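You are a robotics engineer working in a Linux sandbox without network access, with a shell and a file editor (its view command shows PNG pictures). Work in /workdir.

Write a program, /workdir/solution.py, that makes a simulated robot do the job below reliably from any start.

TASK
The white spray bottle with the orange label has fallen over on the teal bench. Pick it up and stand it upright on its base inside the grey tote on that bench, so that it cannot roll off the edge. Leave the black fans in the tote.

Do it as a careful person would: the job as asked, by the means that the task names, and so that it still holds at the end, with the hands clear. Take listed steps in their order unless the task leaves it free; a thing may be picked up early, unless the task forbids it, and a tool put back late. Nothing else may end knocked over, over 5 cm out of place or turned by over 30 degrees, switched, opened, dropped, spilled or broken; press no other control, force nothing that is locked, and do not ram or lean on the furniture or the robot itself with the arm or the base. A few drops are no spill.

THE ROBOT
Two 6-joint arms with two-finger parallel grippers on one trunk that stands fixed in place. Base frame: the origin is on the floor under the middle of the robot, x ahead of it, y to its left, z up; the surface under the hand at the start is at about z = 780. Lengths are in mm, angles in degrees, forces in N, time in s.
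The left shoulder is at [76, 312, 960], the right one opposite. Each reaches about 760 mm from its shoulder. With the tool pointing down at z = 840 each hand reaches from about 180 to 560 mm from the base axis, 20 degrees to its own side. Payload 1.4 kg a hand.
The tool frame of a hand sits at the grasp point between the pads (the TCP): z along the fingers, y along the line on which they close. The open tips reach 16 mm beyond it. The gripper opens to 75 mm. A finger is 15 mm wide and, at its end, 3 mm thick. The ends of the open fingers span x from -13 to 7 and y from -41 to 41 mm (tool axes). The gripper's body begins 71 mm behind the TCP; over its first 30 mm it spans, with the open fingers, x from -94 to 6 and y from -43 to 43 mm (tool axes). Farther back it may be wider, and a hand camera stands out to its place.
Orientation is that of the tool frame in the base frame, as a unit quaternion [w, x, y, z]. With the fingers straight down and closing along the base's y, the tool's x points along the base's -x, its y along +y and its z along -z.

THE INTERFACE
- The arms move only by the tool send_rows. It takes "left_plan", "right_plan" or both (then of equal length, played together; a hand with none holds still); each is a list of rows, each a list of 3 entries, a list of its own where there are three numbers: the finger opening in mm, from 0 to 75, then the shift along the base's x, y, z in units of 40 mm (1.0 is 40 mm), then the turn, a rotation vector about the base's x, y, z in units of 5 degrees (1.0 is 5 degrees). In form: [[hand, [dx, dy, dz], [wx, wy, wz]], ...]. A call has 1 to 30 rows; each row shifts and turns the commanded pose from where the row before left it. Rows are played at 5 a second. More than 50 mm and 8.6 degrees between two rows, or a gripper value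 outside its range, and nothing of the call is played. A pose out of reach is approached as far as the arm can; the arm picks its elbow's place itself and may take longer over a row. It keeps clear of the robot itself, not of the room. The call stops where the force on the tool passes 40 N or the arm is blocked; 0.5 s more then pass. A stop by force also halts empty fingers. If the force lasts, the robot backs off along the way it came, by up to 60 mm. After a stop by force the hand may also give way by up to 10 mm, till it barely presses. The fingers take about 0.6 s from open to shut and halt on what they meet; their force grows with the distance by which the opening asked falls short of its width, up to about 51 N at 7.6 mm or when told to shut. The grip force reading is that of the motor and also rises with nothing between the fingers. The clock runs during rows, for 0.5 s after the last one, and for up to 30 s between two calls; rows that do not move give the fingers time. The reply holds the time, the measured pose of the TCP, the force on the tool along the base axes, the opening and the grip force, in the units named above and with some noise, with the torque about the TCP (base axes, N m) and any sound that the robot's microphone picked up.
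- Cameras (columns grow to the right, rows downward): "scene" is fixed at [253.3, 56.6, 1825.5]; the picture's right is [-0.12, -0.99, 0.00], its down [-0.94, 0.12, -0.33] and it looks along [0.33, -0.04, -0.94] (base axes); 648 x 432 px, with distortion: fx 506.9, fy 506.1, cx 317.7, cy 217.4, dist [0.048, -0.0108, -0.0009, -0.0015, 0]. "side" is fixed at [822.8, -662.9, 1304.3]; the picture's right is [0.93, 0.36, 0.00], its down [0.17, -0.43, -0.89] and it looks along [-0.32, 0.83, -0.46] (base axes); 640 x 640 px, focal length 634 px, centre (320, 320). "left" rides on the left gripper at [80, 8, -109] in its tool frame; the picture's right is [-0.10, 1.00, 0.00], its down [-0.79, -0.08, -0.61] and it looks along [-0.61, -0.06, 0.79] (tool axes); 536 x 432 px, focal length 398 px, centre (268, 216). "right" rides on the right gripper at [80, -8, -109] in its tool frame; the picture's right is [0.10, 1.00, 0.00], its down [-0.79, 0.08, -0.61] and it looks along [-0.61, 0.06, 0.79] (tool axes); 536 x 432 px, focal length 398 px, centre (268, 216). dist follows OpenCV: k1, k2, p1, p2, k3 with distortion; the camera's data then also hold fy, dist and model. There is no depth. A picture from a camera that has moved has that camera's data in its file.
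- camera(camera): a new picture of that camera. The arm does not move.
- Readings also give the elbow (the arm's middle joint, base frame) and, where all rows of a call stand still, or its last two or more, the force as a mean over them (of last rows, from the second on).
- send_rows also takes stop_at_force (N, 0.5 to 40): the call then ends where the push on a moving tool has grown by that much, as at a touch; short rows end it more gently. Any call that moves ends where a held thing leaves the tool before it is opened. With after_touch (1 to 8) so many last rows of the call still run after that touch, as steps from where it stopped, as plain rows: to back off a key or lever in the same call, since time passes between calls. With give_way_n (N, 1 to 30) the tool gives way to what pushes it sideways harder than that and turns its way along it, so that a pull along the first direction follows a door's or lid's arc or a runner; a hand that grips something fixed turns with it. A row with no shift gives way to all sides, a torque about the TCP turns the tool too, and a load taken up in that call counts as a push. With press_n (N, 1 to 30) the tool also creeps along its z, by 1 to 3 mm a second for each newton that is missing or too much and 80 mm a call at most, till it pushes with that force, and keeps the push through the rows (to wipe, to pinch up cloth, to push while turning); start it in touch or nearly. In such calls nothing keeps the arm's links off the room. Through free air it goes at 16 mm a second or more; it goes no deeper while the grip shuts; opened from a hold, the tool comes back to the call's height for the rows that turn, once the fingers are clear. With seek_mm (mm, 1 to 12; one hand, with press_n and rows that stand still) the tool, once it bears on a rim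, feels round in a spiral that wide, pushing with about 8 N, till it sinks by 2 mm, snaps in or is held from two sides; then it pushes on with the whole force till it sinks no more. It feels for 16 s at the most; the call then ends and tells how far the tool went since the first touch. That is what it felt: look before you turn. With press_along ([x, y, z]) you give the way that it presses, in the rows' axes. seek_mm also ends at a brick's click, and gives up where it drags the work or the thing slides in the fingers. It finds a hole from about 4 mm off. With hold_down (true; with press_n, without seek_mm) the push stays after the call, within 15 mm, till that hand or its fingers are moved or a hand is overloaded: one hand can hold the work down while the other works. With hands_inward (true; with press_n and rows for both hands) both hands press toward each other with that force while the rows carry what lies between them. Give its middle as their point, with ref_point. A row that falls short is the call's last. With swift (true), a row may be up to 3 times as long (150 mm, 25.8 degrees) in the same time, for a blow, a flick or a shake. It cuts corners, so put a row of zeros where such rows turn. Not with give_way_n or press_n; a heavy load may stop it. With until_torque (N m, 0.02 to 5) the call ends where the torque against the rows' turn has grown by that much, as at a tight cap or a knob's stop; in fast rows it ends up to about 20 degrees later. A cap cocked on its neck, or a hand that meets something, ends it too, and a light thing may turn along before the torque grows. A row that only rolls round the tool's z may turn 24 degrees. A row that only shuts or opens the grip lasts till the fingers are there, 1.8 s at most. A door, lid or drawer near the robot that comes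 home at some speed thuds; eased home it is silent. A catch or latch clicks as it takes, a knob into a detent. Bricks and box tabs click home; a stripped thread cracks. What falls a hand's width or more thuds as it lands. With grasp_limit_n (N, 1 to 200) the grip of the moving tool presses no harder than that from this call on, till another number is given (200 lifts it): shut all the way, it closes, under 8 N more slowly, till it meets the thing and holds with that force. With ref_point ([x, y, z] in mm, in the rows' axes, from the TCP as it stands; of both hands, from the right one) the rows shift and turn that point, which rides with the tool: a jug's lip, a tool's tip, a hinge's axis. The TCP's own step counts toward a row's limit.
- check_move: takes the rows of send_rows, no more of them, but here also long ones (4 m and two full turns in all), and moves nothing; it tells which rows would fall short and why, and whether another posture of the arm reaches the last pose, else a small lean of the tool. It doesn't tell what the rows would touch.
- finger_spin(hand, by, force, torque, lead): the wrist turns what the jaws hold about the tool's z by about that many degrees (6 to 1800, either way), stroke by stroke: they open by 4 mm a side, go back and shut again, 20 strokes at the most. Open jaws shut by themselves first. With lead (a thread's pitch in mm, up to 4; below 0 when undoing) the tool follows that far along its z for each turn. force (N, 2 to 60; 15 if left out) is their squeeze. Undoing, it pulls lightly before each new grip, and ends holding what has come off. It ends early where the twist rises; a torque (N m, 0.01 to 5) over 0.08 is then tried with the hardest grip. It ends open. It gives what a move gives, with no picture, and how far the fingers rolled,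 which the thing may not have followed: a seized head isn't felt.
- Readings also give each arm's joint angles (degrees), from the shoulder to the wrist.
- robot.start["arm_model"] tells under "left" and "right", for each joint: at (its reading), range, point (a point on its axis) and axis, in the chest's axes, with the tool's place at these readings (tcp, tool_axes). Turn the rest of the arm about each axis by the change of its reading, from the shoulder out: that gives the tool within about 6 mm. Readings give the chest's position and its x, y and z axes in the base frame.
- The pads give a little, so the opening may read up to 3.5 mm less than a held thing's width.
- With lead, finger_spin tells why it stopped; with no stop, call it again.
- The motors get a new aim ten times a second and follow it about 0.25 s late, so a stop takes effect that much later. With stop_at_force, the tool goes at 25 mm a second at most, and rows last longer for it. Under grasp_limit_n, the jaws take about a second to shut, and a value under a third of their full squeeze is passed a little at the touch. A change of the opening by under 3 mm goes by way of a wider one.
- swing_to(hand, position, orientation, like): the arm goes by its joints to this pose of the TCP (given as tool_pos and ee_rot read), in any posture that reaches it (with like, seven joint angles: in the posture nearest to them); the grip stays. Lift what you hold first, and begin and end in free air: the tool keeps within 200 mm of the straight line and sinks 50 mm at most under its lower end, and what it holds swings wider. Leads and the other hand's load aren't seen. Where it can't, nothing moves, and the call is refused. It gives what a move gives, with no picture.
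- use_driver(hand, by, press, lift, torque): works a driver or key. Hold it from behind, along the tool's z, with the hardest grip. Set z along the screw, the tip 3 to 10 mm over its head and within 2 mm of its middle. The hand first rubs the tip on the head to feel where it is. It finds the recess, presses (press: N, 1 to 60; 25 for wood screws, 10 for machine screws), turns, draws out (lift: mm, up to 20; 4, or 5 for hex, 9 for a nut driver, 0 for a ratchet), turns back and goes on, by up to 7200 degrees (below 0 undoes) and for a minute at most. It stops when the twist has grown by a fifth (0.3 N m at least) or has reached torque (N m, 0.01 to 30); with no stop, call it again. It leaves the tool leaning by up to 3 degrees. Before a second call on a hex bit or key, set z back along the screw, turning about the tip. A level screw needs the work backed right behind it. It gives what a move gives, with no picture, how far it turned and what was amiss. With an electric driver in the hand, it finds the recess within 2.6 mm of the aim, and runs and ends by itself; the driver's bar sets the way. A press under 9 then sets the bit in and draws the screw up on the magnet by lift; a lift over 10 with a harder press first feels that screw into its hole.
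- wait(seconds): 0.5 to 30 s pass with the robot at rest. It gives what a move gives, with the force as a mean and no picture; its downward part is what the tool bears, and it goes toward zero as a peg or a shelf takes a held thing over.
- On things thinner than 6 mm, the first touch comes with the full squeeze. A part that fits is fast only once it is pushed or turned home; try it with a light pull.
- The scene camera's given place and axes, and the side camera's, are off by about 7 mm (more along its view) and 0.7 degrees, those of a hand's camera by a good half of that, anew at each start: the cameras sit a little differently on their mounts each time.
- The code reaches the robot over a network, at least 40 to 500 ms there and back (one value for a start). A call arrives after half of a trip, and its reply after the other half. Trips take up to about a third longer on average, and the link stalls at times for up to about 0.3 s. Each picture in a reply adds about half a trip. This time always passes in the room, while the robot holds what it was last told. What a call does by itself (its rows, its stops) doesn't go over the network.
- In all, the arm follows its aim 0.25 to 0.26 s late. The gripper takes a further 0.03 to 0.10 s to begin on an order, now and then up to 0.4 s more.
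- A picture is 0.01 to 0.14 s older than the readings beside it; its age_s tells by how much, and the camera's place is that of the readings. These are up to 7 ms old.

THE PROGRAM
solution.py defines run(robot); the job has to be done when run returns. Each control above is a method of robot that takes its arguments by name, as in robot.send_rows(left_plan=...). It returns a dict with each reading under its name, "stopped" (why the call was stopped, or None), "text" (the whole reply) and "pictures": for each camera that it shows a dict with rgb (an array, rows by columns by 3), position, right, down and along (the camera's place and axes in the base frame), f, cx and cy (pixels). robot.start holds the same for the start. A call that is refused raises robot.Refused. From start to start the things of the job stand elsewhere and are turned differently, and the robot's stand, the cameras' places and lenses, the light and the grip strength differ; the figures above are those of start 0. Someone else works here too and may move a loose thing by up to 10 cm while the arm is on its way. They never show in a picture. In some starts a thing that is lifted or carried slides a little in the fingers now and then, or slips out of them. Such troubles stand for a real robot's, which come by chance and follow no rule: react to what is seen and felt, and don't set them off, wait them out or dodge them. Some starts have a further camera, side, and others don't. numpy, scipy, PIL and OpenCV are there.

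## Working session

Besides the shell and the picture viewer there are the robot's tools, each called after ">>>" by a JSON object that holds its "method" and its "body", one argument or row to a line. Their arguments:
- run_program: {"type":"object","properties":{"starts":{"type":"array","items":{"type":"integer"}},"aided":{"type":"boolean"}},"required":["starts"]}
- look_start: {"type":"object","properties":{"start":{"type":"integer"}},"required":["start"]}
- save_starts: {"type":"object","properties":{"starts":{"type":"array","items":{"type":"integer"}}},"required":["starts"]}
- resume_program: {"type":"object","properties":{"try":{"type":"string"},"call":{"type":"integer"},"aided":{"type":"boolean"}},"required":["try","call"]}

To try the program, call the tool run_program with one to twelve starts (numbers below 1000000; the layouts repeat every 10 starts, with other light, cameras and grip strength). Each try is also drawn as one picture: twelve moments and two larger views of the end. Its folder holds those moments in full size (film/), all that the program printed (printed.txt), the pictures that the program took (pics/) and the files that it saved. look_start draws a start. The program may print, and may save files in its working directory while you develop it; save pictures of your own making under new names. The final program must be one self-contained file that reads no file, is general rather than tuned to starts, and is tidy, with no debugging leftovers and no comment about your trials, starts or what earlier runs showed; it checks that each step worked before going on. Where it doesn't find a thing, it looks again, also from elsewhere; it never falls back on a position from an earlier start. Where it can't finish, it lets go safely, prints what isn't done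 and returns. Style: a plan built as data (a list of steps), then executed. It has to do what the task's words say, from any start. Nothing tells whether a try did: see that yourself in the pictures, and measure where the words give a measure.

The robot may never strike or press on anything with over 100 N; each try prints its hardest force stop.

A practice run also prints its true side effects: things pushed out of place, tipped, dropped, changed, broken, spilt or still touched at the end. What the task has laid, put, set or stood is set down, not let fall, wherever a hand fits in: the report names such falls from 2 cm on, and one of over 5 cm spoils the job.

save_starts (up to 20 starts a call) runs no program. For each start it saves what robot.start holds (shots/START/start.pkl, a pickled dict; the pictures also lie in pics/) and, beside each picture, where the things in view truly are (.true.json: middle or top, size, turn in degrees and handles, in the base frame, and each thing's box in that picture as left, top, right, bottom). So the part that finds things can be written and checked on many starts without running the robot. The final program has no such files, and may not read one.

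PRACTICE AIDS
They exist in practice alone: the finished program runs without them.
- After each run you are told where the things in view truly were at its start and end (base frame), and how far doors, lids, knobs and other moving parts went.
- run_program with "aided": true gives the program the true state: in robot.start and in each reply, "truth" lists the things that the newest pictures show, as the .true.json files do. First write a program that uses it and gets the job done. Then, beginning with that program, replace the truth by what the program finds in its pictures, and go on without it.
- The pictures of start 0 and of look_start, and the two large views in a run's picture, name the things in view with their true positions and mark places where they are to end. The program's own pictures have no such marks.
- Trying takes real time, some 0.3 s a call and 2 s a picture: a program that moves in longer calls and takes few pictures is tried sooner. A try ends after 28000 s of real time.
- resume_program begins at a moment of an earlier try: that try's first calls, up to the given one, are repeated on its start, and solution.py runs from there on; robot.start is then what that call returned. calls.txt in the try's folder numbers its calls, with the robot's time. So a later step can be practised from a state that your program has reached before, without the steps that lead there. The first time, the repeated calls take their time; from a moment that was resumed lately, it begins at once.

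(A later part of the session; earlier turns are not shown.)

```bash
cd /workdir; cat src/60_arm.py src/70_job.py
```

```text
# --------------------------------------------------------------- arm control

BRISK, STEADY, GENTLE, SLOW = (32, 6), (22, 4), (17, 3), (9, 2)  # top speeds, mm and degrees a row
MOST_LAG = 10.5  # a joint that ends a call much farther off its aim counts as blocked
LEAST_BEND = 17.0  # with its elbow any straighter the arm does not follow
MOST_ROWS = 30
EASING = (0.0, 0.0, 0.35, 0.7, 1.0)
FULL_GRIP, LIGHT_GRIP = 200.0, 20.0  # under the light grip the bottle still swivels


class Setback(Exception):
    """A step did not work, so the job has to be looked at afresh."""


class Stopped(Setback):
    """The robot ended a call early, in some row."""

    def __init__(self, why):
        super().__init__(f"the move was {why}")
        row = re.search(r"row (\d+)", why)
        self.row = int(row[1]) if row else MOST_ROWS


def strides(poses):
    """The shifts and rotation vectors from each pose to the next."""
    return np.diff(poses[:, :3, 3], axis=0), rotvec(poses[1:] @ inv(poses[:-1]))


class Arm:
    """Moves one arm, making up for its joints' friction and for how they yield to a load."""

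    def __init__(self, robot, hand):
        self.robot, self.hand, self.chain = robot, hand, Chain(hand, robot.start)
        self.readings = robot.start
        self.opening = OPEN
        self.load_place = np.zeros(3)
        self.skew = np.zeros(6)  # how far the joints are seen to be from their readings
        self.yielded = np.zeros(6)  # how far the load holds them off their aims
        self.play = np.zeros(6)  # how far friction holds them back
        self.aim = self.q  # the joint angles last commanded, where they are known
        self.in_step = True  # not so after a stop, till the arm is known to be free
        self.trail = [(self.q, 0.0)]  # postures and loads since the fingers last moved

    @property
    def read_pose(self):
        w, *xyz = self.readings[f"{self.hand}_ee_rot"]
        pose = shift(*self.readings[f"{self.hand}_tool_pos"])
        pose[:3, :3] = Rotation.from_quat([*xyz, w]).as_matrix()
        return pose

    @property
    def q(self):
        return self.chain.solve(self.read_pose)[0] + self.skew

    @property
    def tool(self):
        return self.chain.tool(self.q)

    def align(self, error):
        """Takes the wrist to be turned by this rotation vector from what was believed."""
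        rates = rotvec(self.chain.tool(self.q + np.eye(6)[3:]) @ inv(self.tool))
        self.skew[3:] += np.linalg.solve(rates @ rates.T + 0.08 * np.eye(3), rates @ error)
        self.skew = np.clip(self.skew, -9, 9)

    @property
    def gap(self):
        return self.readings[f"{self.hand}_finger_gap"]

    @property
    def holds(self):
        return self.opening == 0 and self.gap > 8

    def can_halt(self, tools):
        """At which of some tool poses a call may end while the arm bears the whole load."""
        lag = WEIGHT * self.chain.sag(self.chain.solve(tools)[0], self.load_place) + self.skew
        return np.abs(lag).max(-1) < MOST_LAG

    def send(self, shifts, turns, **options):
        rows = [[self.opening, (a / 40).tolist(), (b / 5).tolist()] for a, b in zip(shifts, turns)]
        try:
            self.readings = self.robot.send_rows(**{f"{self.hand}_plan": rows}, **options)
        except self.robot.Refused as refusal:
            raise Setback(f"the move was refused: {refusal}") from refusal
        if self.readings["stopped"]:
            self.aim, self.in_step = None, False
            raise Stopped(str(self.readings["stopped"]))

    def fingers(self, opening, force=FULL_GRIP):
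        self.opening, self.yielded = float(opening), np.zeros(6)
        self.trail = [(self.q, 0.0)]
        self.send(*np.zeros((2, 4, 3)), grasp_limit_n=force)
        if opening and abs(self.gap - opening) > 6:
            raise Setback("the fingers did not open")

    def glide(self, path, yields, weights):
        """One call, with a posture, its yield and its load for the start and for each row."""
        path = path + np.linspace(self.q - path[0], 0, len(path))
        plays = [self.play]
        for step in np.diff(path, axis=0):
            plays.append(np.clip(plays[-1] + np.clip(5 * step, -FRICTION, FRICTION), -FRICTION, FRICTION))
        aims, play = path + plays - yields - self.skew, plays[-1]
        if self.aim is not None:  # a small error of the model is made up for, a larger one is a touch
            error, most = self.aim - aims[0], 0.8 + 0.2 * np.abs(yields[-1])
            aims = aims + np.linspace(error, np.clip(error, -most, most), len(aims))
        eased = weights[-1] > 0.85 * WEIGHT
        if eased:  # leaves part of the load to the friction, which moves nothing
            play = np.where(np.abs(yields[-1]) > FRICTION, FRICTION * np.sign(yields[-1]), play)
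            aims = np.vstack([aims, aims[-1] + np.outer(EASING, play - plays[-1])])
        aims[1:] = np.clip(aims[1:], self.chain.low + [0, 0, 12, 0, 0, 0], self.chain.high)
        try:
            self.send(*strides(self.chain.tool(aims)))
        except Stopped as stop:
            row = min(stop.row, len(path)) - 1
            self.yielded = np.clip(self.q - path[row], *np.sort([np.zeros(6), yields[row]], 0)) * self.holds
            self.trail += list(zip(path, weights))[1:row + 1]
            raise
        self.aim, self.yielded = aims[-1] if self.in_step else None, yields[-1]
        self.play = play if eased else np.clip(play + path[-1] - self.q, -FRICTION, FRICTION)
        self.trail += list(zip(path, weights))[1:]

    def follow(self, path, pace, weights=0.0):
        """Goes through some postures, easing in and out; weights: the load at each."""
        weights = np.broadcast_to(weights, len(path))
        yields = np.vstack([self.yielded, weights[:, None] * self.chain.sag(path, self.load_place)])
        path, weights = np.vstack([self.q, path]), np.array([self.trail[-1][1], *weights])
        fine = np.linspace(0, len(path) - 1, 40 * len(path))
        shifts, turns = strides(self.chain.tool(resampled(path - yields, fine)))
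        effort = np.cumsum([0, *np.maximum(norm(shifts) / pace[0], norm(turns) / pace[1]) + 1e-6])
        calls = int(1.6 * effort[-1] / (MOST_ROWS - len(EASING) - 2)) + 1
        ease = (1 - np.cos(np.linspace(0, np.pi, int(1.6 * effort[-1] / calls) + 4))) / 2
        for call in range(calls):
            rows = np.interp((call + ease) * effort[-1] / calls, effort, fine)
            self.glide(*(resampled(table, rows) for table in (path, yields, weights)))
            if self.opening == 0 and not self.holds:
                raise Setback("there is nothing between the fingers")

    def through(self, tools, pace, weights=0.0):
        """Goes through some tool poses, or as near as the arm gets."""
        path, slack = self.chain.solve(tools, LEAST_BEND)
        if slack.min() < -15:
            raise Setback("the way is out of the arm's reach")
        self.follow(path, pace, weights)

    def settle(self, goal, within, weight=0.0):
        """Works off what the tool lags behind a pose, till that is within some mm."""
        for _ in range(2):
            nearest = self.chain.tool(self.chain.solve(goal, LEAST_BEND)[0])
            (miss,), (twist,) = strides(np.array([self.tool, nearest]))
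            if max(norm(miss), 2 * norm(twist)) > within:
                self.through(goal[None], SLOW, weight)


# ------------------------------------------------------------------- the job

ROUNDS = 14
UPRIGHT = 7.0  # the bottle counts as standing up to this tilt
RELAY_COST = 0.6  # for standing the bottle on the bench on its way, to take it anew
PARKED = (-35.0, *TUCKED)
LOOKOUTS = [  # the posture of both arms, and whether their cameras look as well
    (PARKED, False), ((-75.0, *TUCKED), False),
    ((10.0, -25.0, 85.0, 85.0, 90.0, 0.0), True), ((-25.0, -25.0, 85.0, 85.0, 90.0, 0.0), True)]


def settled(view, bottle, room):
    """A bottle at rest, moved along the line of sight onto what it rests on,
    and put exactly upright if it nearly is."""
    floor = room.floor_under(bottle[:3, 3])
    if abs(BOTTLE.lowest(bottle) - floor) < 40:
        bottle = fit_bottle([view], bottle, floor=floor, first=6)[0]
    if tilt(bottle) < UPRIGHT and abs(bottle[2, 3] - floor) < 40:
        bottle = at_level(turned(bottle, righting(bottle), apply(bottle, MIDDLE)), floor)
    return bottle


class Job:
    """What is known of the bottle and the tote, and the steps that act on it."""

    def __init__(self, robot):
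        self.robot = robot
        self.arms = {hand: Arm(robot, hand) for hand in SIDES}
        self.chains = [arm.chain for arm in self.arms.values()]
        self.fixed = [camera for camera in ("scene", "side") if camera in robot.start["pictures"]]
        self.offsets = {}  # how far each fixed camera is seen to be from its given place
        self.pinches = all_pinches()
        self.room = self.bottle = None
        self.overview = self.chart = None  # the camera in which the tote was found, and that view
        self.relays = None  # places on the bench where the bottle may be stood, with their costs
        self.shove = self.home = None  # the tote's move in progress, and its pose before the first
        self.way = self.arm = self.angle = None  # the move in progress, its arm, its angle on the bottle
        self.clear_sight = False  # whether the hand's camera last showed the bottle beyond doubt

    # --- looking

    def view(self, camera):
        picture = self.robot.camera(camera=camera)["pictures"][camera]
        if camera in self.fixed:
            correction = shift(*self.offsets[camera])
            blockers = [solid for arm in self.arms.values() for solid in arm.chain.solids(arm.q, arm.gap)]
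        else:
            arm = self.arms[camera]
            correction = arm.tool @ inv(arm.read_pose)
            blockers = [apply(arm.tool, solid) for solid in finger_solids(arm.gap)]
        return View(picture, correction, blockers)

    def look_for_both(self, cameras):
        """Finds the tote and the bottle anew; tells whether both were seen."""
        self.offsets = {camera: np.zeros(3) for camera in self.fixed}
        room = bottle = None
        for camera in cameras:
            view = self.view(camera)
            tote = None if room else find_tote(view, tote_guesses(view))
            if tote is not None:
                self.overview, self.chart, room = camera, view, Room(tote, [])
            view.block(room.walls() if room else [])
            if bottle is None:
                bottle, witness = find_bottle(view), view
            if tote is not None:
                room.fans = find_fans(view, room, bottle)
            if room and bottle is not None:
                self.room, self.bottle = room, settled(witness, bottle, room)
                return True
        self.room, self.bottle = room or self.room, bottle
        return False

    def survey(self):
        if self.room is None:
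            self.look_for_both(self.fixed)
        for posture, with_hands in LOOKOUTS:
            for arm in self.arms.values():
                self.travel(arm, np.array(posture))
                arm.skew[:] = 0
            if self.look_for_both([*self.fixed, *(self.arms if with_hands else ())]):
                return
        raise Setback("the bottle and the tote were not both found")

    @property
    def seat(self):
        return NECK if self.shove else self.way.pinch.seat[:3, 3]

    def sight(self, span, loose):
        """The bottle's pose as the working hand's camera shows it."""
        bottle, share = refind_bottle(self.view(self.arm.hand), self.bottle, self.seat, span, loose)
        if share < 0.35:
            raise Setback("the hand's camera does not show the bottle where it should be")
        self.clear_sight = share > 0.78
        return bottle

    def align_hand(self, seen, actual):
        """Learns the wrist's skew from how the bottle, truly turned like `actual`, appears to the
        hand's camera. Places the bottle by that, and tells how far its seat then is from `actual`."""
        tool = self.arm.tool
        self.arm.align(rotvec(actual @ inv(seen)))
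        self.bottle = self.arm.tool @ inv(tool) @ seen
        return apply(self.bottle, self.seat) - apply(actual, self.seat)

    def move_camera(self, camera, step):
        """Takes a camera to be off by this much more, and with it what it has shown."""
        if camera in self.fixed:
            self.offsets[camera] = self.offsets[camera] + step
        if camera == self.overview:
            self.room = self.room.moved(shift(*step[:2]))

    def track_tote(self, view):
        """Follows the tote and the fans to where a new picture shows them."""
        view.blockers += [apply(self.bottle, solid) for solid in BOTTLE.solids]
        tote = find_tote(view, [self.room.tote])
        tote = find_tote(view, tote_guesses(view)) if tote is None else tote
        if tote is None:
            return
        self.room = self.room.moved(tote @ inv(self.room.tote))
        for fan in find_fans(view, self.room, None, least=0.35):
            if norm(self.room.fans - fan).min(initial=np.inf) > 20:
                self.room.fans = np.vstack([self.room.fans, fan])

    def observe(self):
        """Measures the held bottle's tilt, and the tote's place beside it, from outside."""
        views = [self.view(camera) for camera in self.fixed]
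        for view in views:
            view.block(self.room.walls())
        bottle, drifts = fit_bottle(views, self.bottle, self.seat, loose=(1, 4), drift=10, first=16)
        sure = [agreement(view, shift(*-drift) @ bottle) > 0.5 for view, drift in zip(views, drifts)]
        step = np.zeros(3)
        if any(sure) and self.clear_sight:
            step = self.align_hand(self.bottle, bottle)
        elif any(sure):
            self.bottle = bottle
        for camera, view, drift in zip(self.fixed, views, drifts * np.array(sure)[:, None] + step):
            self.move_camera(camera, drift)
            if camera == self.overview:
                view.eye = view.eye + drift
                self.track_tote(view)

    def check_unmoved(self):
        if self.overview not in self.fixed:
            return
        view, tote = self.view(self.overview), self.room.tote
        view.block(self.room.walls())
        if len(outline(view, self.bottle)[0]) > 60:
            bottle = fit_bottle([view], self.bottle, loose=(6, 3), first=8)[0]
            if agreement(view, bottle) < 0.4:
                raise Setback("the bottle is no longer where it was")
        self.track_tote(view)
        if norm((self.room.tote - tote)[:2, 3]) > 15:
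            raise Setback("the tote is no longer where it was")

    # --- moving the empty hand

    def distance(self, points):
        """How far points are from everything; what is not yet found may stand anywhere."""
        if self.room is None or self.bottle is None:
            return points[..., 2] - BENCH - 270
        return np.minimum(self.room.headroom(points), BOTTLE.distance(self.bottle, points))

    def travel(self, arm, posture):
        if np.abs(arm.q - posture).max() > 4:
            arm.follow(plan_travel(arm.chain, arm.q, posture, arm.opening, self.distance)[1:], BRISK)
        if np.abs(arm.q - posture).max() > 8:
            raise Setback(f"the {arm.hand} arm did not get where it was sent")
        arm.in_step = True

    def go_to(self, tool, opening):
        if opening != self.arm.opening:
            self.arm.fingers(opening)
        self.travel(self.arm, self.arm.chain.solve(tool)[0])

    def grasp_poses(self, *backs):
        return self.bottle @ np.array([self.way.pinch.grasp(self.angle, back) for back in backs])

    def locate(self, span, loose):
        """Places the untouched bottle, and the room with it, by the hand's camera."""
        step = self.align_hand(self.sight(span, loose), self.bottle)
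        if norm(step) > span + 12:
            raise Setback("the bottle has moved")
        for camera in {self.overview, *self.fixed}:
            self.move_camera(camera, step)

    def close_in(self):
        """Brings the pads to their seat in stages, guided by the hand's camera."""
        self.arm.through(self.grasp_poses(80, 65, 50), GENTLE)
        self.locate(12, 3)
        self.arm.through(self.grasp_poses(40, 20, 0), GENTLE)
        for tolerance in (2.5, 4, 7, 10):
            self.locate(8, 3)
            goal, = self.grasp_poses(0)
            if norm((goal - self.arm.tool)[:3, 3]) < tolerance:
                return
            self.arm.settle(goal, 2)
        raise Setback("the pads do not get to their seat")

    def withdraw(self):
        """Takes the open hand back from the bottle, and upward where that has more room."""
        tool, pinch = self.arm.tool, self.way.pinch
        bottle = tool @ inv(pinch.grasp(self.angle))
        ways = [between(tool, shift(z=rise) @ bottle @ pinch.grasp(self.angle, STANDOFF), 8)
                for rise in (25, 0, 60, 120)]

        def cost(way):
            beside = BOTTLE.distance(bottle, self.arm.chain.points(self.arm.chain.solve(way)[0], self.arm.opening))
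            leeway = arm_leeway(self.arm.chain, way, self.arm.opening, self.room)
            return np.minimum(risk(leeway), 5).sum() + np.minimum(risk(beside.min(-1) + 8), 5).sum()

        self.arm.through(ways[np.argmin([cost(way) + i / 4 for i, way in enumerate(ways)])], GENTLE)

    # --- moving the bottle

    def pinch(self, force):
        self.arm.fingers(0, force)
        if not self.way.pinch.width * 0.6 < self.arm.gap < self.way.pinch.width + 7:
            raise Setback(f"the fingers shut on {self.arm.gap:.0f} mm, not on their seat")
        self.bottle = self.sight(8, 3)

    @property
    def grasp(self):
        return inv(self.bottle) @ self.arm.tool

    def move_bottle(self, goals, pace, weights, within=np.inf):
        """Moves the held bottle through some poses, and sees how it then sits in the fingers."""
        grasp = self.grasp
        self.arm.load_place = apply(inv(grasp), BALANCE)
        try:
            self.arm.through(goals @ grasp, pace, weights)
            self.arm.settle(goals[-1] @ grasp, within, np.ravel(weights)[-1])
        finally:
            self.bottle = self.arm.tool @ inv(grasp)
        self.bottle = self.sight(10, 3)

    def bring(self, goal, within):
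        self.move_bottle(between(self.bottle, goal, 8), GENTLE, WEIGHT, within)

    def lift(self):
        """Takes the bottle's weight while twisting it on the spot, and lifts it to the carrying level."""
        start, _, lifted = self.way.bottles[:3]
        twisted = turned(self.bottle, rotvec(lifted @ inv(start)), self.bottle[:3, 3])
        goals = np.array([self.bottle, *between(self.bottle, shift(z=JUST_OFF) @ twisted, 8)])
        self.move_bottle(goals, GENTLE, borne(np.linspace(0, JUST_OFF, len(goals))), within=10)
        self.bring(at_level(twisted, lifted[2, 3]), within=10)
        self.observe()

    def spots(self):
        """Where the bottle may be stood next, and the cost of each place."""
        return [np.concatenate(pair) for pair in zip(tote_spots(self.room), self.relays)]

    def choose_spot(self):
        """Plans the rest of the way anew from what is known by now."""
        way = plan_carry(self.arm.chain, self.way.pinch, self.angle, self.grasp,
                         self.bottle, *self.spots(), self.room)
        if way.chain is None:
            raise Setback("no free spot can be reached with this grasp")
        self.way = way
        if norm(apply(way.bottles[2], BOTTLE.corners) - apply(self.bottle, BOTTLE.corners)).max() > 20:
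            self.bring(way.bottles[2], within=10)

    def carry_over(self):
        """Brings the bottle over its spot, or as near as the wrist can hold it still,
        and follows the tote if that is seen elsewhere."""
        for tolerance in (8, 10, 12, 15, 20):
            tote, way = self.room.tote, np.array([self.bottle, *between(self.bottle, self.way.bottles[-2], 8)])
            halt = way[np.flatnonzero(self.arm.can_halt(way @ self.grasp)).max(initial=0)]
            self.bring(halt, within=6)
            self.observe()
            move = self.room.tote @ inv(tote)
            self.way.bottles[-2:] = move @ self.way.bottles[-2:]
            if norm((self.room.tote - tote)[:2, 3]) > 25 or self.room.gap_to(self.way.bottles[-1]) < 5:
                self.choose_spot()
            elif norm((move @ halt - self.bottle)[:2, 3]) < tolerance:
                return
        raise Setback("the bottle does not come to hang over its spot")

    def lower(self):
        """Lowers the bottle till it is just over its spot, and then hands its weight to the floor."""
        over, spot = self.way.bottles[-2:]
        across = between(self.bottle, over, 4)
        pace = GENTLE if norm((over - self.bottle)[:3, 3]) < 70 else STEADY  # so that one call does it
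        self.move_bottle(np.concatenate([across, between(over, shift(z=32) @ spot, 8)]), pace, WEIGHT, within=5)
        self.move_bottle(shift(z=[-2, -2]) @ spot, SLOW, [WEIGHT, 0])

    def tip_up(self):
        """Raises the bottle's head while its base stays down and it swivels between the pads."""
        pinch, planned = self.way.pinch, self.way.bottles
        bottles = shift(*apply(self.bottle, self.seat) - apply(planned[0], self.seat)) @ planned
        parts = np.linspace(0, 1, len(bottles))
        weights = WEIGHT * BALANCE[2] / self.seat[2] * np.clip(1.5 - 2 * parts, 0, 1)
        self.arm.load_place = np.array(pinch.pad)
        self.arm.through((bottles @ pinch.grasp(self.way.angles))[1:], GENTLE, weights[1:])
        self.angle = self.way.angles[-1]
        self.bottle = self.arm.tool @ inv(pinch.grasp(self.angle))
        self.bottle = self.sight(20, 8)

    def steady(self):
        """Makes sure that the held bottle is upright, moving its head over its base if not. The arm
        bears no load by now and is too soft to hold one up, so the base rests on something."""
        for tolerance in (3, 3, 4, UPRIGHT):
            self.observe()
            base = self.bottle[:3, 3]
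            if BOTTLE.lowest(self.bottle) > self.room.floor_under(base) + 35:
                raise Setback("the bottle has come to rest on something else")
            if tilt(self.bottle) < tolerance:
                return
            self.move_bottle(between(self.bottle, turned(self.bottle, righting(self.bottle), base), 4), SLOW, 0.0)
        raise Setback("the bottle does not come to stand on its base")

    def release(self):
        self.arm.fingers(self.way.pinch.opening)

    # --- moving the tote

    @property
    def tote_frame(self):
        """The tote's pose, at the height at which the hand's camera has seen the bottle in it."""
        return shift(z=(self.bottle - self.shove.bottle)[2, 3]) @ self.room.tote

    def go_to_wall(self):
        self.go_to(self.tote_frame @ self.shove.holds[0], WALL_OPENING)

    def meet_wall(self):
        tools = self.tote_frame @ self.shove.holds[1:]
        self.arm.through(tools, GENTLE)
        if self.shove.pinched:
            self.arm.settle(tools[-1], 4)
            self.arm.fingers(0)
            if not 8 < self.arm.gap < 22:
                raise Setback(f"the fingers shut on {self.arm.gap:.0f} mm, not on the tote's wall")

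    def slide_tote(self, seen_at):
        self.home = seen_at if self.home is None else self.home
        self.arm.through(self.tote_frame @ self.shove.moves[1:] @ self.shove.holds[-1], SLOW)
        move = self.room.tote @ self.shove.moves[-1] @ inv(self.room.tote)
        self.room, self.bottle = self.room.moved(move), move @ self.bottle

    def leave_wall(self):
        self.arm.fingers(WALL_OPENING)
        self.arm.through(self.arm.tool @ inv(self.shove.holds[-1]) @ self.shove.holds[-2::-1], GENTLE)

    # --- ending a move that went wrong

    def put_back(self):
        """Takes a bottle that is still held, and does not stand, back the way it came."""
        path, weights = map(np.array, zip(*self.arm.trail[::-1]))
        base = self.bottle[:3, 3]
        stands = weights[0] == 0 and tilt(self.bottle) < UPRIGHT and base[2] < self.room.floor_under(base) + 35
        if self.arm.holds and not stands:
            self.arm.follow(path, GENTLE, weights)
            self.angle = self.way.angles[0]
        if self.arm.holds:
            self.bottle = self.arm.tool @ inv(self.way.pinch.grasp(self.angle))

    def put_down(self):
        """Lowers a bottle that still hangs in the fingers onto whatever is under it."""
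        if self.arm.holds and self.arm.trail[-1][1] > 0:
            bottle = self.arm.tool @ inv(self.way.pinch.grasp(self.angle))
            goal = shift(z=BENCH - BOTTLE.lowest(bottle)) @ self.arm.tool
            self.arm.through(np.array([goal, goal]), SLOW, [self.arm.trail[-1][1], 0])

    def back_off(self):
        if self.shove:
            actions = [self.leave_wall]
        else:
            self.way.pinch.cost += 0.25
            near = self.arm.opening == 0 or norm(apply(self.bottle, self.seat) - self.arm.tool[:3, 3]) < 90
            actions = [self.put_back, self.put_down, self.release, self.withdraw] if near else []
        for action in actions:
            try:
                action()
            except Setback as setback:
                print(f"While backing off: {setback}")

    # --- the plan

    def bottle_is_placed(self):
        return (tilt(self.bottle) < UPRIGHT and self.room.in_tote(self.bottle[:3, 3]) > 15
                and self.room.gap_to(self.bottle) > -10)

    def choose_transfer(self):
        """A standing bottle goes to the tote, or to a place on the bench from which that is much easier."""
        places = bench_spots(self.room, self.chart)
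        self.relays = places[:0], np.zeros(0)
        way = plan_transfer(self.chains, self.pinches, self.bottle, *self.spots(), self.room)
        if way.cost > 1.5 + RELAY_COST:
            onward = [plan_transfer(self.chains, self.pinches, place, *self.spots(), self.room).cost
                      for place in places]
            self.relays = places, RELAY_COST + np.array(onward)
            way = plan_transfer(self.chains, self.pinches, self.bottle, *self.spots(), self.room)
        return way

    def choose_move(self):
        """The way to move the bottle or the shove for the tote, whichever is to come next."""
        if self.bottle_is_placed():
            return None if self.home is None else plan_push(self.chains, self.bottle, self.room, self.home)
        if tilt(self.bottle) < UPRIGHT:
            return self.choose_transfer()
        moves = [plan_raise(self.chains, self.pinches, self.bottle, self.room)]
        if moves[0].cost > 3 + DRAW_COST and self.room.in_tote(apply(self.bottle, BALANCE)) > 0:
            moves.append(plan_draw(self.chains, self.pinches, self.bottle, self.room, self.chart))
        return min(moves, key=lambda move: move.cost)

    def steps_for_tote(self):
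        return [("go near the bottle", self.go_to, self.shove.lookout, WALL_OPENING),
                ("check that nothing has moved", self.check_unmoved),
                ("look at the bottle closely", self.locate, 40, 5),
                ("go to the tote's wall", self.go_to_wall),
                ("check that nothing has moved", self.check_unmoved),
                ("take hold of the wall", self.meet_wall),
                ("slide the tote", self.slide_tote, self.room.tote),
                ("leave the wall", self.leave_wall)]

    def steps_for_bottle(self):
        pinch = self.way.pinch
        approach = [("go near the bottle", self.go_to, self.bottle @ pinch.lookout(self.angle), pinch.opening),
                    ("check that nothing has moved", self.check_unmoved),
                    ("look at the bottle closely", self.locate, 40, 5),
                    ("close in on it", self.close_in)]
        stand_up = [("pinch it lightly", self.pinch, LIGHT_GRIP),
                    ("tip it up", self.tip_up)]
        carry = [("pinch it firmly", self.pinch, FULL_GRIP),
                 ("lift it", self.lift),
                 ("choose its spot", self.choose_spot),
                 ("carry it over the spot", self.carry_over),
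                 ("lower it", self.lower)]
        leave = [("check that it stands", self.steady),
                 ("let go of it", self.release),
                 ("take the hand away", self.withdraw)]
        return approach + (stand_up if tilt(self.bottle) > UPRIGHT else carry) + leave

    def plan(self):
        """The next move as a list of steps (what each does, its method, its arguments); none if all is done."""
        move = self.choose_move()
        if move is None:
            return []
        if move.cost == np.inf:
            raise Setback("no arm has a clear way for the next move")
        self.arm = self.arms[move.chain.hand]
        if isinstance(move, Shove):
            self.shove = move
            return self.steps_for_tote()
        self.shove, self.way, self.angle = None, move, move.angles[0]
        return self.steps_for_bottle()


def run(robot):
    job = Job(robot)
    for rounds_left in reversed(range(ROUNDS)):
        job.arm = None
        try:
            job.survey()
            steps = job.plan()
            if not steps:
                print("Done: the bottle stands upright in the tote.")
                return
            for what, action, *arguments in steps if rounds_left else []:
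                print(f"Step: {what}")
                action(*arguments)
        except Setback as setback:
            print(f"Setback: {setback}")
            if job.arm:
                job.back_off()
    if job.room and job.bottle is not None and job.bottle_is_placed():
        print("Not done: the bottle stands in the tote, but the tote is not back in its place.")
    else:
        print("Not done: the bottle was not seen to stand upright in the tote.")
```

```bash
cd /workdir; cat runs/033_start87/dev.txt | cut -c1-220 | head -120
```

```text
   look True scene tote (array([720.,  57.]), -0.6, [[775.0, 55.0], [786.0, -71.0], [794.0, 175.0]]) bottle [650. 179. 808.] up [50.  5. 27.] yaw -86 | mid err [14.  8.  3.] 52s
     move l t=24.1 n=1 w=0.0 at [ 310.  474. 1150.] err [ 0.1 -0.5  2.4] [ 0.4 -0.7 -0. ] dq [ 0.  -0.6  0.2 -0.5 -0.1  0.1] gap 75.1
     move r t=28.8 n=1 w=0.0 at [ 307. -474. 1149.] err [-2.2  0.8  1.5] [ 0.3 -0.3 -0.4] dq [-0.3 -0.4 -0.1  0.3 -0.3  0.3] gap 75.1
   look True scene tote (array([720.,  57.]), -0.3, [[778.0, 56.0], [786.0, -70.0], [794.0, 176.0]]) bottle [649. 179. 808.] up [50.  5. 27.] yaw -86 | mid err [14.  8.  3.] 109s
   shove 3.48 pinched True hold [-58. 192. 883.] move [-81.6   4.8] 16.0 9s
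Step: go near the bottle
     fingers (58.0,) gap 57.9 force 0.1 at [ 309.  475. 1152.]
     move l t=61.1 n=1 w=0.0 at [704. 207. 976.] err [ 1.4 -3.8  4.1] [-0.4 -0.8 -0.3] dq [ 0.3 -0.2 -0.  -0.7 -0.1  0.2] gap 57.9
Step: check that nothing has moved
Step: look at the bottle closely
     sight a=0.83 moved [-16.8  -2.8 -19.5] [1.3 4.7 0.4] tcp_b [ -22.2 -126.4  143.9] z_b [10.7 45.3 33.4] | err head [ -3.   3. -17.] base [-9.  8. -5.] rot [ 1.5  3.1 -0.6] true tilt 63.3
Step: go to the tote's wall
     move l t=67.9 n=2 w=0.0 at [643. 239. 971.] err [-0.5 -0.6  2.5] [-0.  -0.5  0.2] dq [ 0.1 -0.4  0.4 -0.5  0.3  0.1] gap 57.9
Step: check that nothing has moved
Step: take hold of the wall
     move l t=71.7 n=3 w=0.0 at [663. 240. 886.] err [-2.   1.2 -2.2] [-0.   0.3  0.3] dq [-0.1 -0.1  0.5 -0.1  0.2  0.2] gap 57.9
     fingers (0,) gap 11.7 force 58.6 at [663. 241. 886.]
Step: slide the tote
     move l t=80.6 n=7 w=0.0 at [534. 220. 886.] err [ 1.3 -1.4 -2.2] [-0.9 -0.4 -0. ] dq [-0.1  0.4  0.2 -0.9 -0.5  0.6] gap 11.7
Step: leave the wall
     fingers (58.0,) gap 57.9 force 0.0 at [529. 220. 888.]
     move l t=85.2 n=3 w=0.0 at [507. 218. 968.] err [-2.8  2.7 -0.3] [-0.1  0.6  0.3] dq [-0.3 -0.4  0.1  1.  -0.1  0.3] gap 57.9
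     move l t=90.5 n=1 w=0.0 at [ 305.  472. 1149.] err [-4.6 -2.6  1.7] [0.  0.1 0.6] dq [ 0.1 -0.8  0.1  0.7  0.5  0.5] gap 57.9
   look True scene tote (array([642.,  63.]), 15.6, [[699.0, 75.0], [746.0, -46.0], [687.0, 196.0]]) bottle [539. 161. 808.] up [48. 17. 26.] yaw -72 | mid err [13. 10.  2.] 86s
   way 2.83 left seat [  0.   0. 198.] az 90 ang 65.0->92.5 end [525. 156. 784.] up [ 0.  0. 57.] yaw -73 top 808 lean 4 1s
Step: go near the bottle
     fingers (50,) gap 50.3 force 0.1 at [ 289.  464. 1142.]
     move l t=120.5 n=1 w=0.0 at [ 611.  191. 1010.] err [ 0.5 -3.  -0.8] [-0.   0.1 -0.3] dq [ 0.3  0.5 -0.7  0.3 -0.1 -0. ] gap 50.3
Step: check that nothing has moved
Step: look at the bottle closely
     sight a=0.77 moved [-20.8  -3.9  -8.2] [ 1.   3.1 -0.2] tcp_b [   2.2 -141.5  177.4] z_b [ 1.6 55.  16.1] | err head [-7.  3. -6.] base [-13.  10.   1.] rot [ 1.   2.3 -1.6] true tilt 63.7
Step: close in on it
     move l t=126.4 n=3 w=0.0 at [679. 203. 946.] err [ 1.6 -2.   0.7] [-0.1 -0.1  0.2] dq [ 0.2  0.6 -1.2  0.6  0.2  0.3] gap 50.3
     sight a=0.90 moved [-1.2  0.7 -1.4] [0.4 0.4 1.1] tcp_b [  2.7 -52.9 199.4] z_b [ 1.2 51.8 24.5] | err head [7. 0. 3.] base [7. 1. 2.] rot [ 0.4 -0.2 -0.2] true tilt 63.7
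     move l t=129.3 n=3 w=0.0 at [702. 208. 901.] err [ 2.3 -0.   0.7] [-0.  -0.6 -0.2] dq [-0.1  0.1  0.1 -0.8 -0.2 -0.3] gap 50.3
     sight a=0.97 moved [-1.6 -1.1 -1. ] [0.6 0.1 0.3] tcp_b [  0.3  -1.5 201.6] z_b [ 0.9 51.8 24.6] | err head [ 8. -5.  4.] base [ 8. -1.  1.] rot [ 0.6 -0.5 -0.9] true tilt 63.7
     move l t=131.5 n=1 w=0.0 at [698. 205. 895.] err [-0.6  0.3 -4.3] [ 0.   0.2 -0.2] dq [-0.1 -0.   1.  -0.8 -0.3 -0.2] gap 50.3
     move l t=132.8 n=1 w=0.0 at [697. 205. 894.] err [-2.2  0.1 -5.1] [ 0.1  0.9 -0.3] dq [-0.   0.3  0.2  0.4 -0.2 -0.1] gap 50.3
     sight a=0.99 moved [ 6.1 -1.1  1.3] [ 0.4 -0.4  0.2] tcp_b [ -4.    0.3 187.6] z_b [ 0.2 52.5 23. ] | err head [14. -8.  5.] base [15. -4.  1.] rot [ 0.5 -1.  -1. ] true tilt 63.7
     move l t=134.9 n=1 w=0.0 at [702. 202. 899.] err [-2.  -1.4 -0.9] [ 0.4  0.5 -0.1] dq [ 0.2  0.  -0.1  0.6  0.3 -0.1] gap 50.3
     move l t=136.2 n=1 w=0.0 at [705. 203. 898.] err [ 1.   0.2 -1.1] [ 0.1 -0.2  0.1] dq [ 0.   0.2  0.1 -0.5  0.2 -0. ] gap 50.3
     sight a=0.99 moved [-4.6  0.7 -1. ] [0.1 0.4 0.2] tcp_b [  2.3   0.7 201.6] z_b [ 0.2 51.7 24.8] | err head [ 9. -8.  3.] base [ 8. -4.  2.] rot [ 0.2 -0.2 -1. ] true tilt 63.7
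     skew [-3.8 -2.   0.1] offs [[-2.0, -16.0, 0.0], [-2.0, -16.0, 0.0]] miss [ 5.5 -0.6 -0.1]
Step: pinch it lightly
     fingers (0, 20.0) gap 32.8 force 16.7 at [707. 203. 899.]
     sight a=0.96 moved [ 1.8 -0.   0.3] [ 0.3 -0.  -0. ] tcp_b [  1.3   1.3 200.1] z_b [ 0.4 51.8 24.5] | err head [12. -8.  4.] base [12. -4.  2.] rot [ 0.3 -0.6 -0.9] true tilt 63.7
Step: tip it up
     move l t=144.2 n=15 w=0.0 at [639. 175. 979.] err [116.8  35.3  -3.4] [-10.3  22.8   0.1] dq [-15.2  15.3 -47.8  60.9 -20.3  18.4] gap 14.7
Setback: the move was stopped in row 17 (left hand): the held thing left the tool; the commanded pose is now the measured one
     move l t=148.3 n=17 w=0.0 at [713. 199. 931.] err [ 6.3 -3.1 31.5] [ 0.2 -3.6  0.1] dq [ 0.4 -1.7 -1.7 -0.3  1.  -0.5] gap 0.1
While backing off: there is nothing between the fingers
     fingers (50,) gap 49.8 force 0.2 at [711. 203. 931.]
     move l t=153.3 n=8 w=0.0 at [653. 187. 999.] err [ -3.8  -2.7 -26.9] [ 0.1  2.8 -0.4] dq [ 0.1  0.8  3.  -0.9 -0.7  0.4] gap 49.9
     move l t=160.8 n=1 w=0.0 at [ 307.  473. 1150.] err [-3.1 -2.   2.3] [-0.1 -0.2  0.1] dq [-0.1 -0.5 -0.1  0.6 -0.2  0. ] gap 49.9
   look True scene tote (array([642.,  63.]), 15.6, [[699.0, 75.0], [746.0, -46.0], [689.0, 199.0]]) bottle [527. 151. 808.] up [49. 16. 25.] yaw -74 | mid err [12.  9.  2.] 58s
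   way 2.79 left seat [  0.   0. 198.] az 90 ang 62.5->92.5 end [546. 157. 784.] up [ 0. -0. 57.] yaw -75 top 808 lean 4 2s
Step: go near the bottle
     move l t=189.9 n=1 w=0.0 at [ 602.  181. 1018.] err [ 3.3 -1.1  7.8] [-0.6 -1.5  0. ] dq [-0.  -0.4 -0.4 -0.8 -0.1  0.1] gap 49.9
Step: check that nothing has moved
Step: look at the bottle closely
     sight a=0.83 moved [-21.6  -2.4 -10.1] [2.7 3.9 0.3] tcp_b [  -2.4 -152.6  179.5] z_b [ 3.7 53.9 19.1] | err head [-9.  4. -8.] base [-14.  12.  -1.] rot [ 1.2  2.2 -1.6] true tilt 65.4
Step: close in on it
     move l t=195.2 n=3 w=0.0 at [675. 183. 943.] err [ 0.7 -0.8 -0.1] [-0.3 -0.1  0.3] dq [ 0.   0.3 -0.5  0.2  0.1  0.4] gap 49.9
     sight a=0.95 moved [-1.2  2.4 -1.3] [0.1 0.2 0.8] tcp_b [  3.3 -52.4 198.2] z_b [ 0.7 50.8 26.5] | err head [10. -6.  5.] base [12. -5.  2.] rot [-1.2 -1.3 -1. ] true tilt 65.4
     move l t=198.3 n=3 w=0.0 at [697. 188. 897.] err [ 1.5 -0.2 -0.5] [-0.1 -0.4 -0.1] dq [-0.1  0.1  0.2 -0.7 -0.1 -0.1] gap 49.9
     sight a=0.99 moved [4.4 2.1 0.2] [ 0.7 -0.5  0.5] tcp_b [  1.3  -2.6 193.7] z_b [ 0.9 51.  26.1] | err head [16. -7.  6.] base [18. -3. -0.] rot [-0.6 -1.9 -1.3] true tilt 65.4
     move l t=200.4 n=1 w=0.0 at [699. 189. 896.] err [-0.2  0.3 -0.2] [ 0.1 -0.1  0. ] dq [-0.  -0.2  0.5 -0.4  0.1 -0.1] gap 49.9
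     sight a=0.98 moved [-5.2 -1.6 -0.4] [0.2 0.4 0.2] tcp_b [ -0.4   0.3 202. ] z_b [ 0.3 50.6 26.8] | err head [ 10. -11.   4.] base [10. -7.  1.] rot [-1.1 -1.1 -1.6] true tilt 65.4
     move l t=202.4 n=1 w=0.0 at [692. 187. 888.] err [-3.1  0.6 -8.3] [ 0.4  0.9 -0.3] dq [-0.   0.1  1.2 -0.5 -0.1 -0.3] gap 49.9
     move l t=203.9 n=1 w=0.0 at [694. 185. 898.] err [-0.9 -1.1  1.7] [ 0.1  0.5 -0.2] dq [ 0.1  0.2 -1.1  1.4 -0.1 -0. ] gap 49.9
     sight a=1.00 moved [-0.3 -2.6  0.6] [ 0.1 -0.  -0. ] tcp_b [ -1.6  -2.9 197.5] z_b [ 0.1 51.1 26. ] | err head [ 11. -14.   5.] base [ 11. -10.   1.] rot [-1.1 -1.4 -1.8] true tilt 65.4
     skew [-4.3 -2.9  0.7] offs [[-1.0, -22.0, 1.0], [-1.0, -22.0, 1.0]] miss [-0.6  1.5  1.1]
Step: pinch it lightly
     fingers (0, 20.0) gap 29.6 force 16.9 at [694. 184. 898.]
     sight a=0.98 moved [-1.5  2.  -0.5] [-0.9 -0.1 -0.2] tcp_b [  1.   -2.3 198.6] z_b [-0.6 50.9 26.3] | err head [ 10. -15.   5.] base [ 10. -10.   1.] rot [-1.9 -1.5 -2.4] true tilt 65.4
Step: tip it up
     move l t=216.0 n=15 w=0.0 at [569. 144. 993.] err [27.4  6.5 10.4] [-3.   6.7 -0. ] dq [ -3.8  -0.7 -10.9  21.2  -4.7   7.5] gap 7.5
Setback: the move was stopped in row 14 (left hand): the held thing left the tool; the commanded pose is now the measured one
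     fingers (50,) gap 49.6 force 0.0 at [569. 144. 993.]
     move l t=221.4 n=8 w=0.0 at [ 486.  123. 1079.] err [ 1.8  0.4 -5.8] [ 0.4  1.2 -0.5] dq [-0.5  0.5 -0.2  1.1 -1.1  0.2] gap 49.6
     move l t=227.3 n=1 w=0.0 at [ 307.  473. 1150.] err [-2.3 -2.2  2.1] [0.2 0.1 0.3] dq [ 0.4 -0.4 -0.3  0.6  0.6  0.4] gap 49.6
   look True scene tote (array([640.,  62.]), 15.6, [[700.0, 75.0], [743.0, -44.0], [682.0, 194.0]]) bottle [482. 132. 809.] up [55. 15.  3.] yaw -74 | mid err [14. 11. -2.] 38s
Setback: no arm has a clear way for the next move
     move l t=245.2 n=1 w=0.0 at [ 310.  476. 1145.] err [-0.   1.5 -3.2] [-0.1  0.7 -0. ] dq [-0.1  0.4  0.2  0.1  0.2 -0.3] gap 49.6
   look True scene tote (array([640.,  62.]), 15.5, [[697.0, 74.0], [743.0, -44.0], [684.0, 201.0]]) bottle [482. 132. 809.] up [55. 15.  3.] yaw -74 | mid err [14. 11. -2.] 18s
Setback: no arm has a clear way for the next move
   look True scene tote (array([640.,  62.]), 15.5, [[700.0, 75.0], [743.0, -44.0], [684.0, 201.0]]) bottle [482. 132. 809.] up [55. 15.  3.] yaw -74 | mid err [14. 11. -2.] 21s
Setback: no arm has a clear way for the next move
   look True scene tote (array([640.,  62.]), 15.5, [[700.0, 75.0], [743.0, -44.0], [682.0, 197.0]]) bottle [470. 130. 857.] up [55. 15. -1.] yaw -75 | mid err [ 2.  8. 37.] 23s
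Setback: no arm has a clear way for the next move
   look True scene tote (array([640.,  62.]), 15.6, [[697.0, 74.0], [743.0, -44.0], [682.0, 194.0]]) bottle [482. 132. 809.] up [55. 15.  3.] yaw -74 | mid err [14. 11. -2.] 24s
Setback: no arm has a clear way for the next move
   look True scene tote (array([640.,  62.]), 15.5, [[697.0, 74.0], [743.0, -44.0], [684.0, 201.0]]) bottle [482. 132. 809.] up [55. 15.  3.] yaw -74 | mid err [14. 11. -2.] 21s
Setback: no arm has a clear way for the next move
   look True scene tote (array([640.,  62.]), 15.5, [[697.0, 74.0], [743.0, -44.0], [684.0, 201.0]]) bottle [482. 132. 809.] up [55. 15.  3.] yaw -74 | mid err [14. 11. -2.] 20s
Setback: no arm has a clear way for the next move
   look True scene tote (array([640.,  62.]), 15.6, [[697.0, 74.0], [743.0, -44.0], [682.0, 194.0]]) bottle [482. 132. 809.] up [55. 15.  3.] yaw -74 | mid err [14. 11. -2.] 19s
Setback: no arm has a clear way for the next move
   look True scene tote (array([640.,  62.]), 15.5, [[700.0, 75.0], [743.0, -44.0], [682.0, 197.0]]) bottle [482. 132. 809.] up [55. 15.  3.] yaw -74 | mid err [14. 11. -2.] 18s
Setback: no arm has a clear way for the next move
   look True scene tote (array([640.,  62.]), 15.6, [[697.0, 74.0], [743.0, -44.0], [682.0, 194.0]]) bottle [482. 132. 809.] up [55. 15.  3.] yaw -74 | mid err [14. 11. -2.] 18s
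Setback: no arm has a clear way for the next move
   look True scene tote (array([640.,  62.]), 15.5, [[697.0, 74.0], [743.0, -44.0], [684.0, 201.0]]) bottle [482. 132. 809.] up [55. 15.  3.] yaw -74 | mid err [14. 11. -2.] 18s
Setback: no arm has a clear way for the next move
Not done: the bottle was not seen to stand upright in the tote.
```

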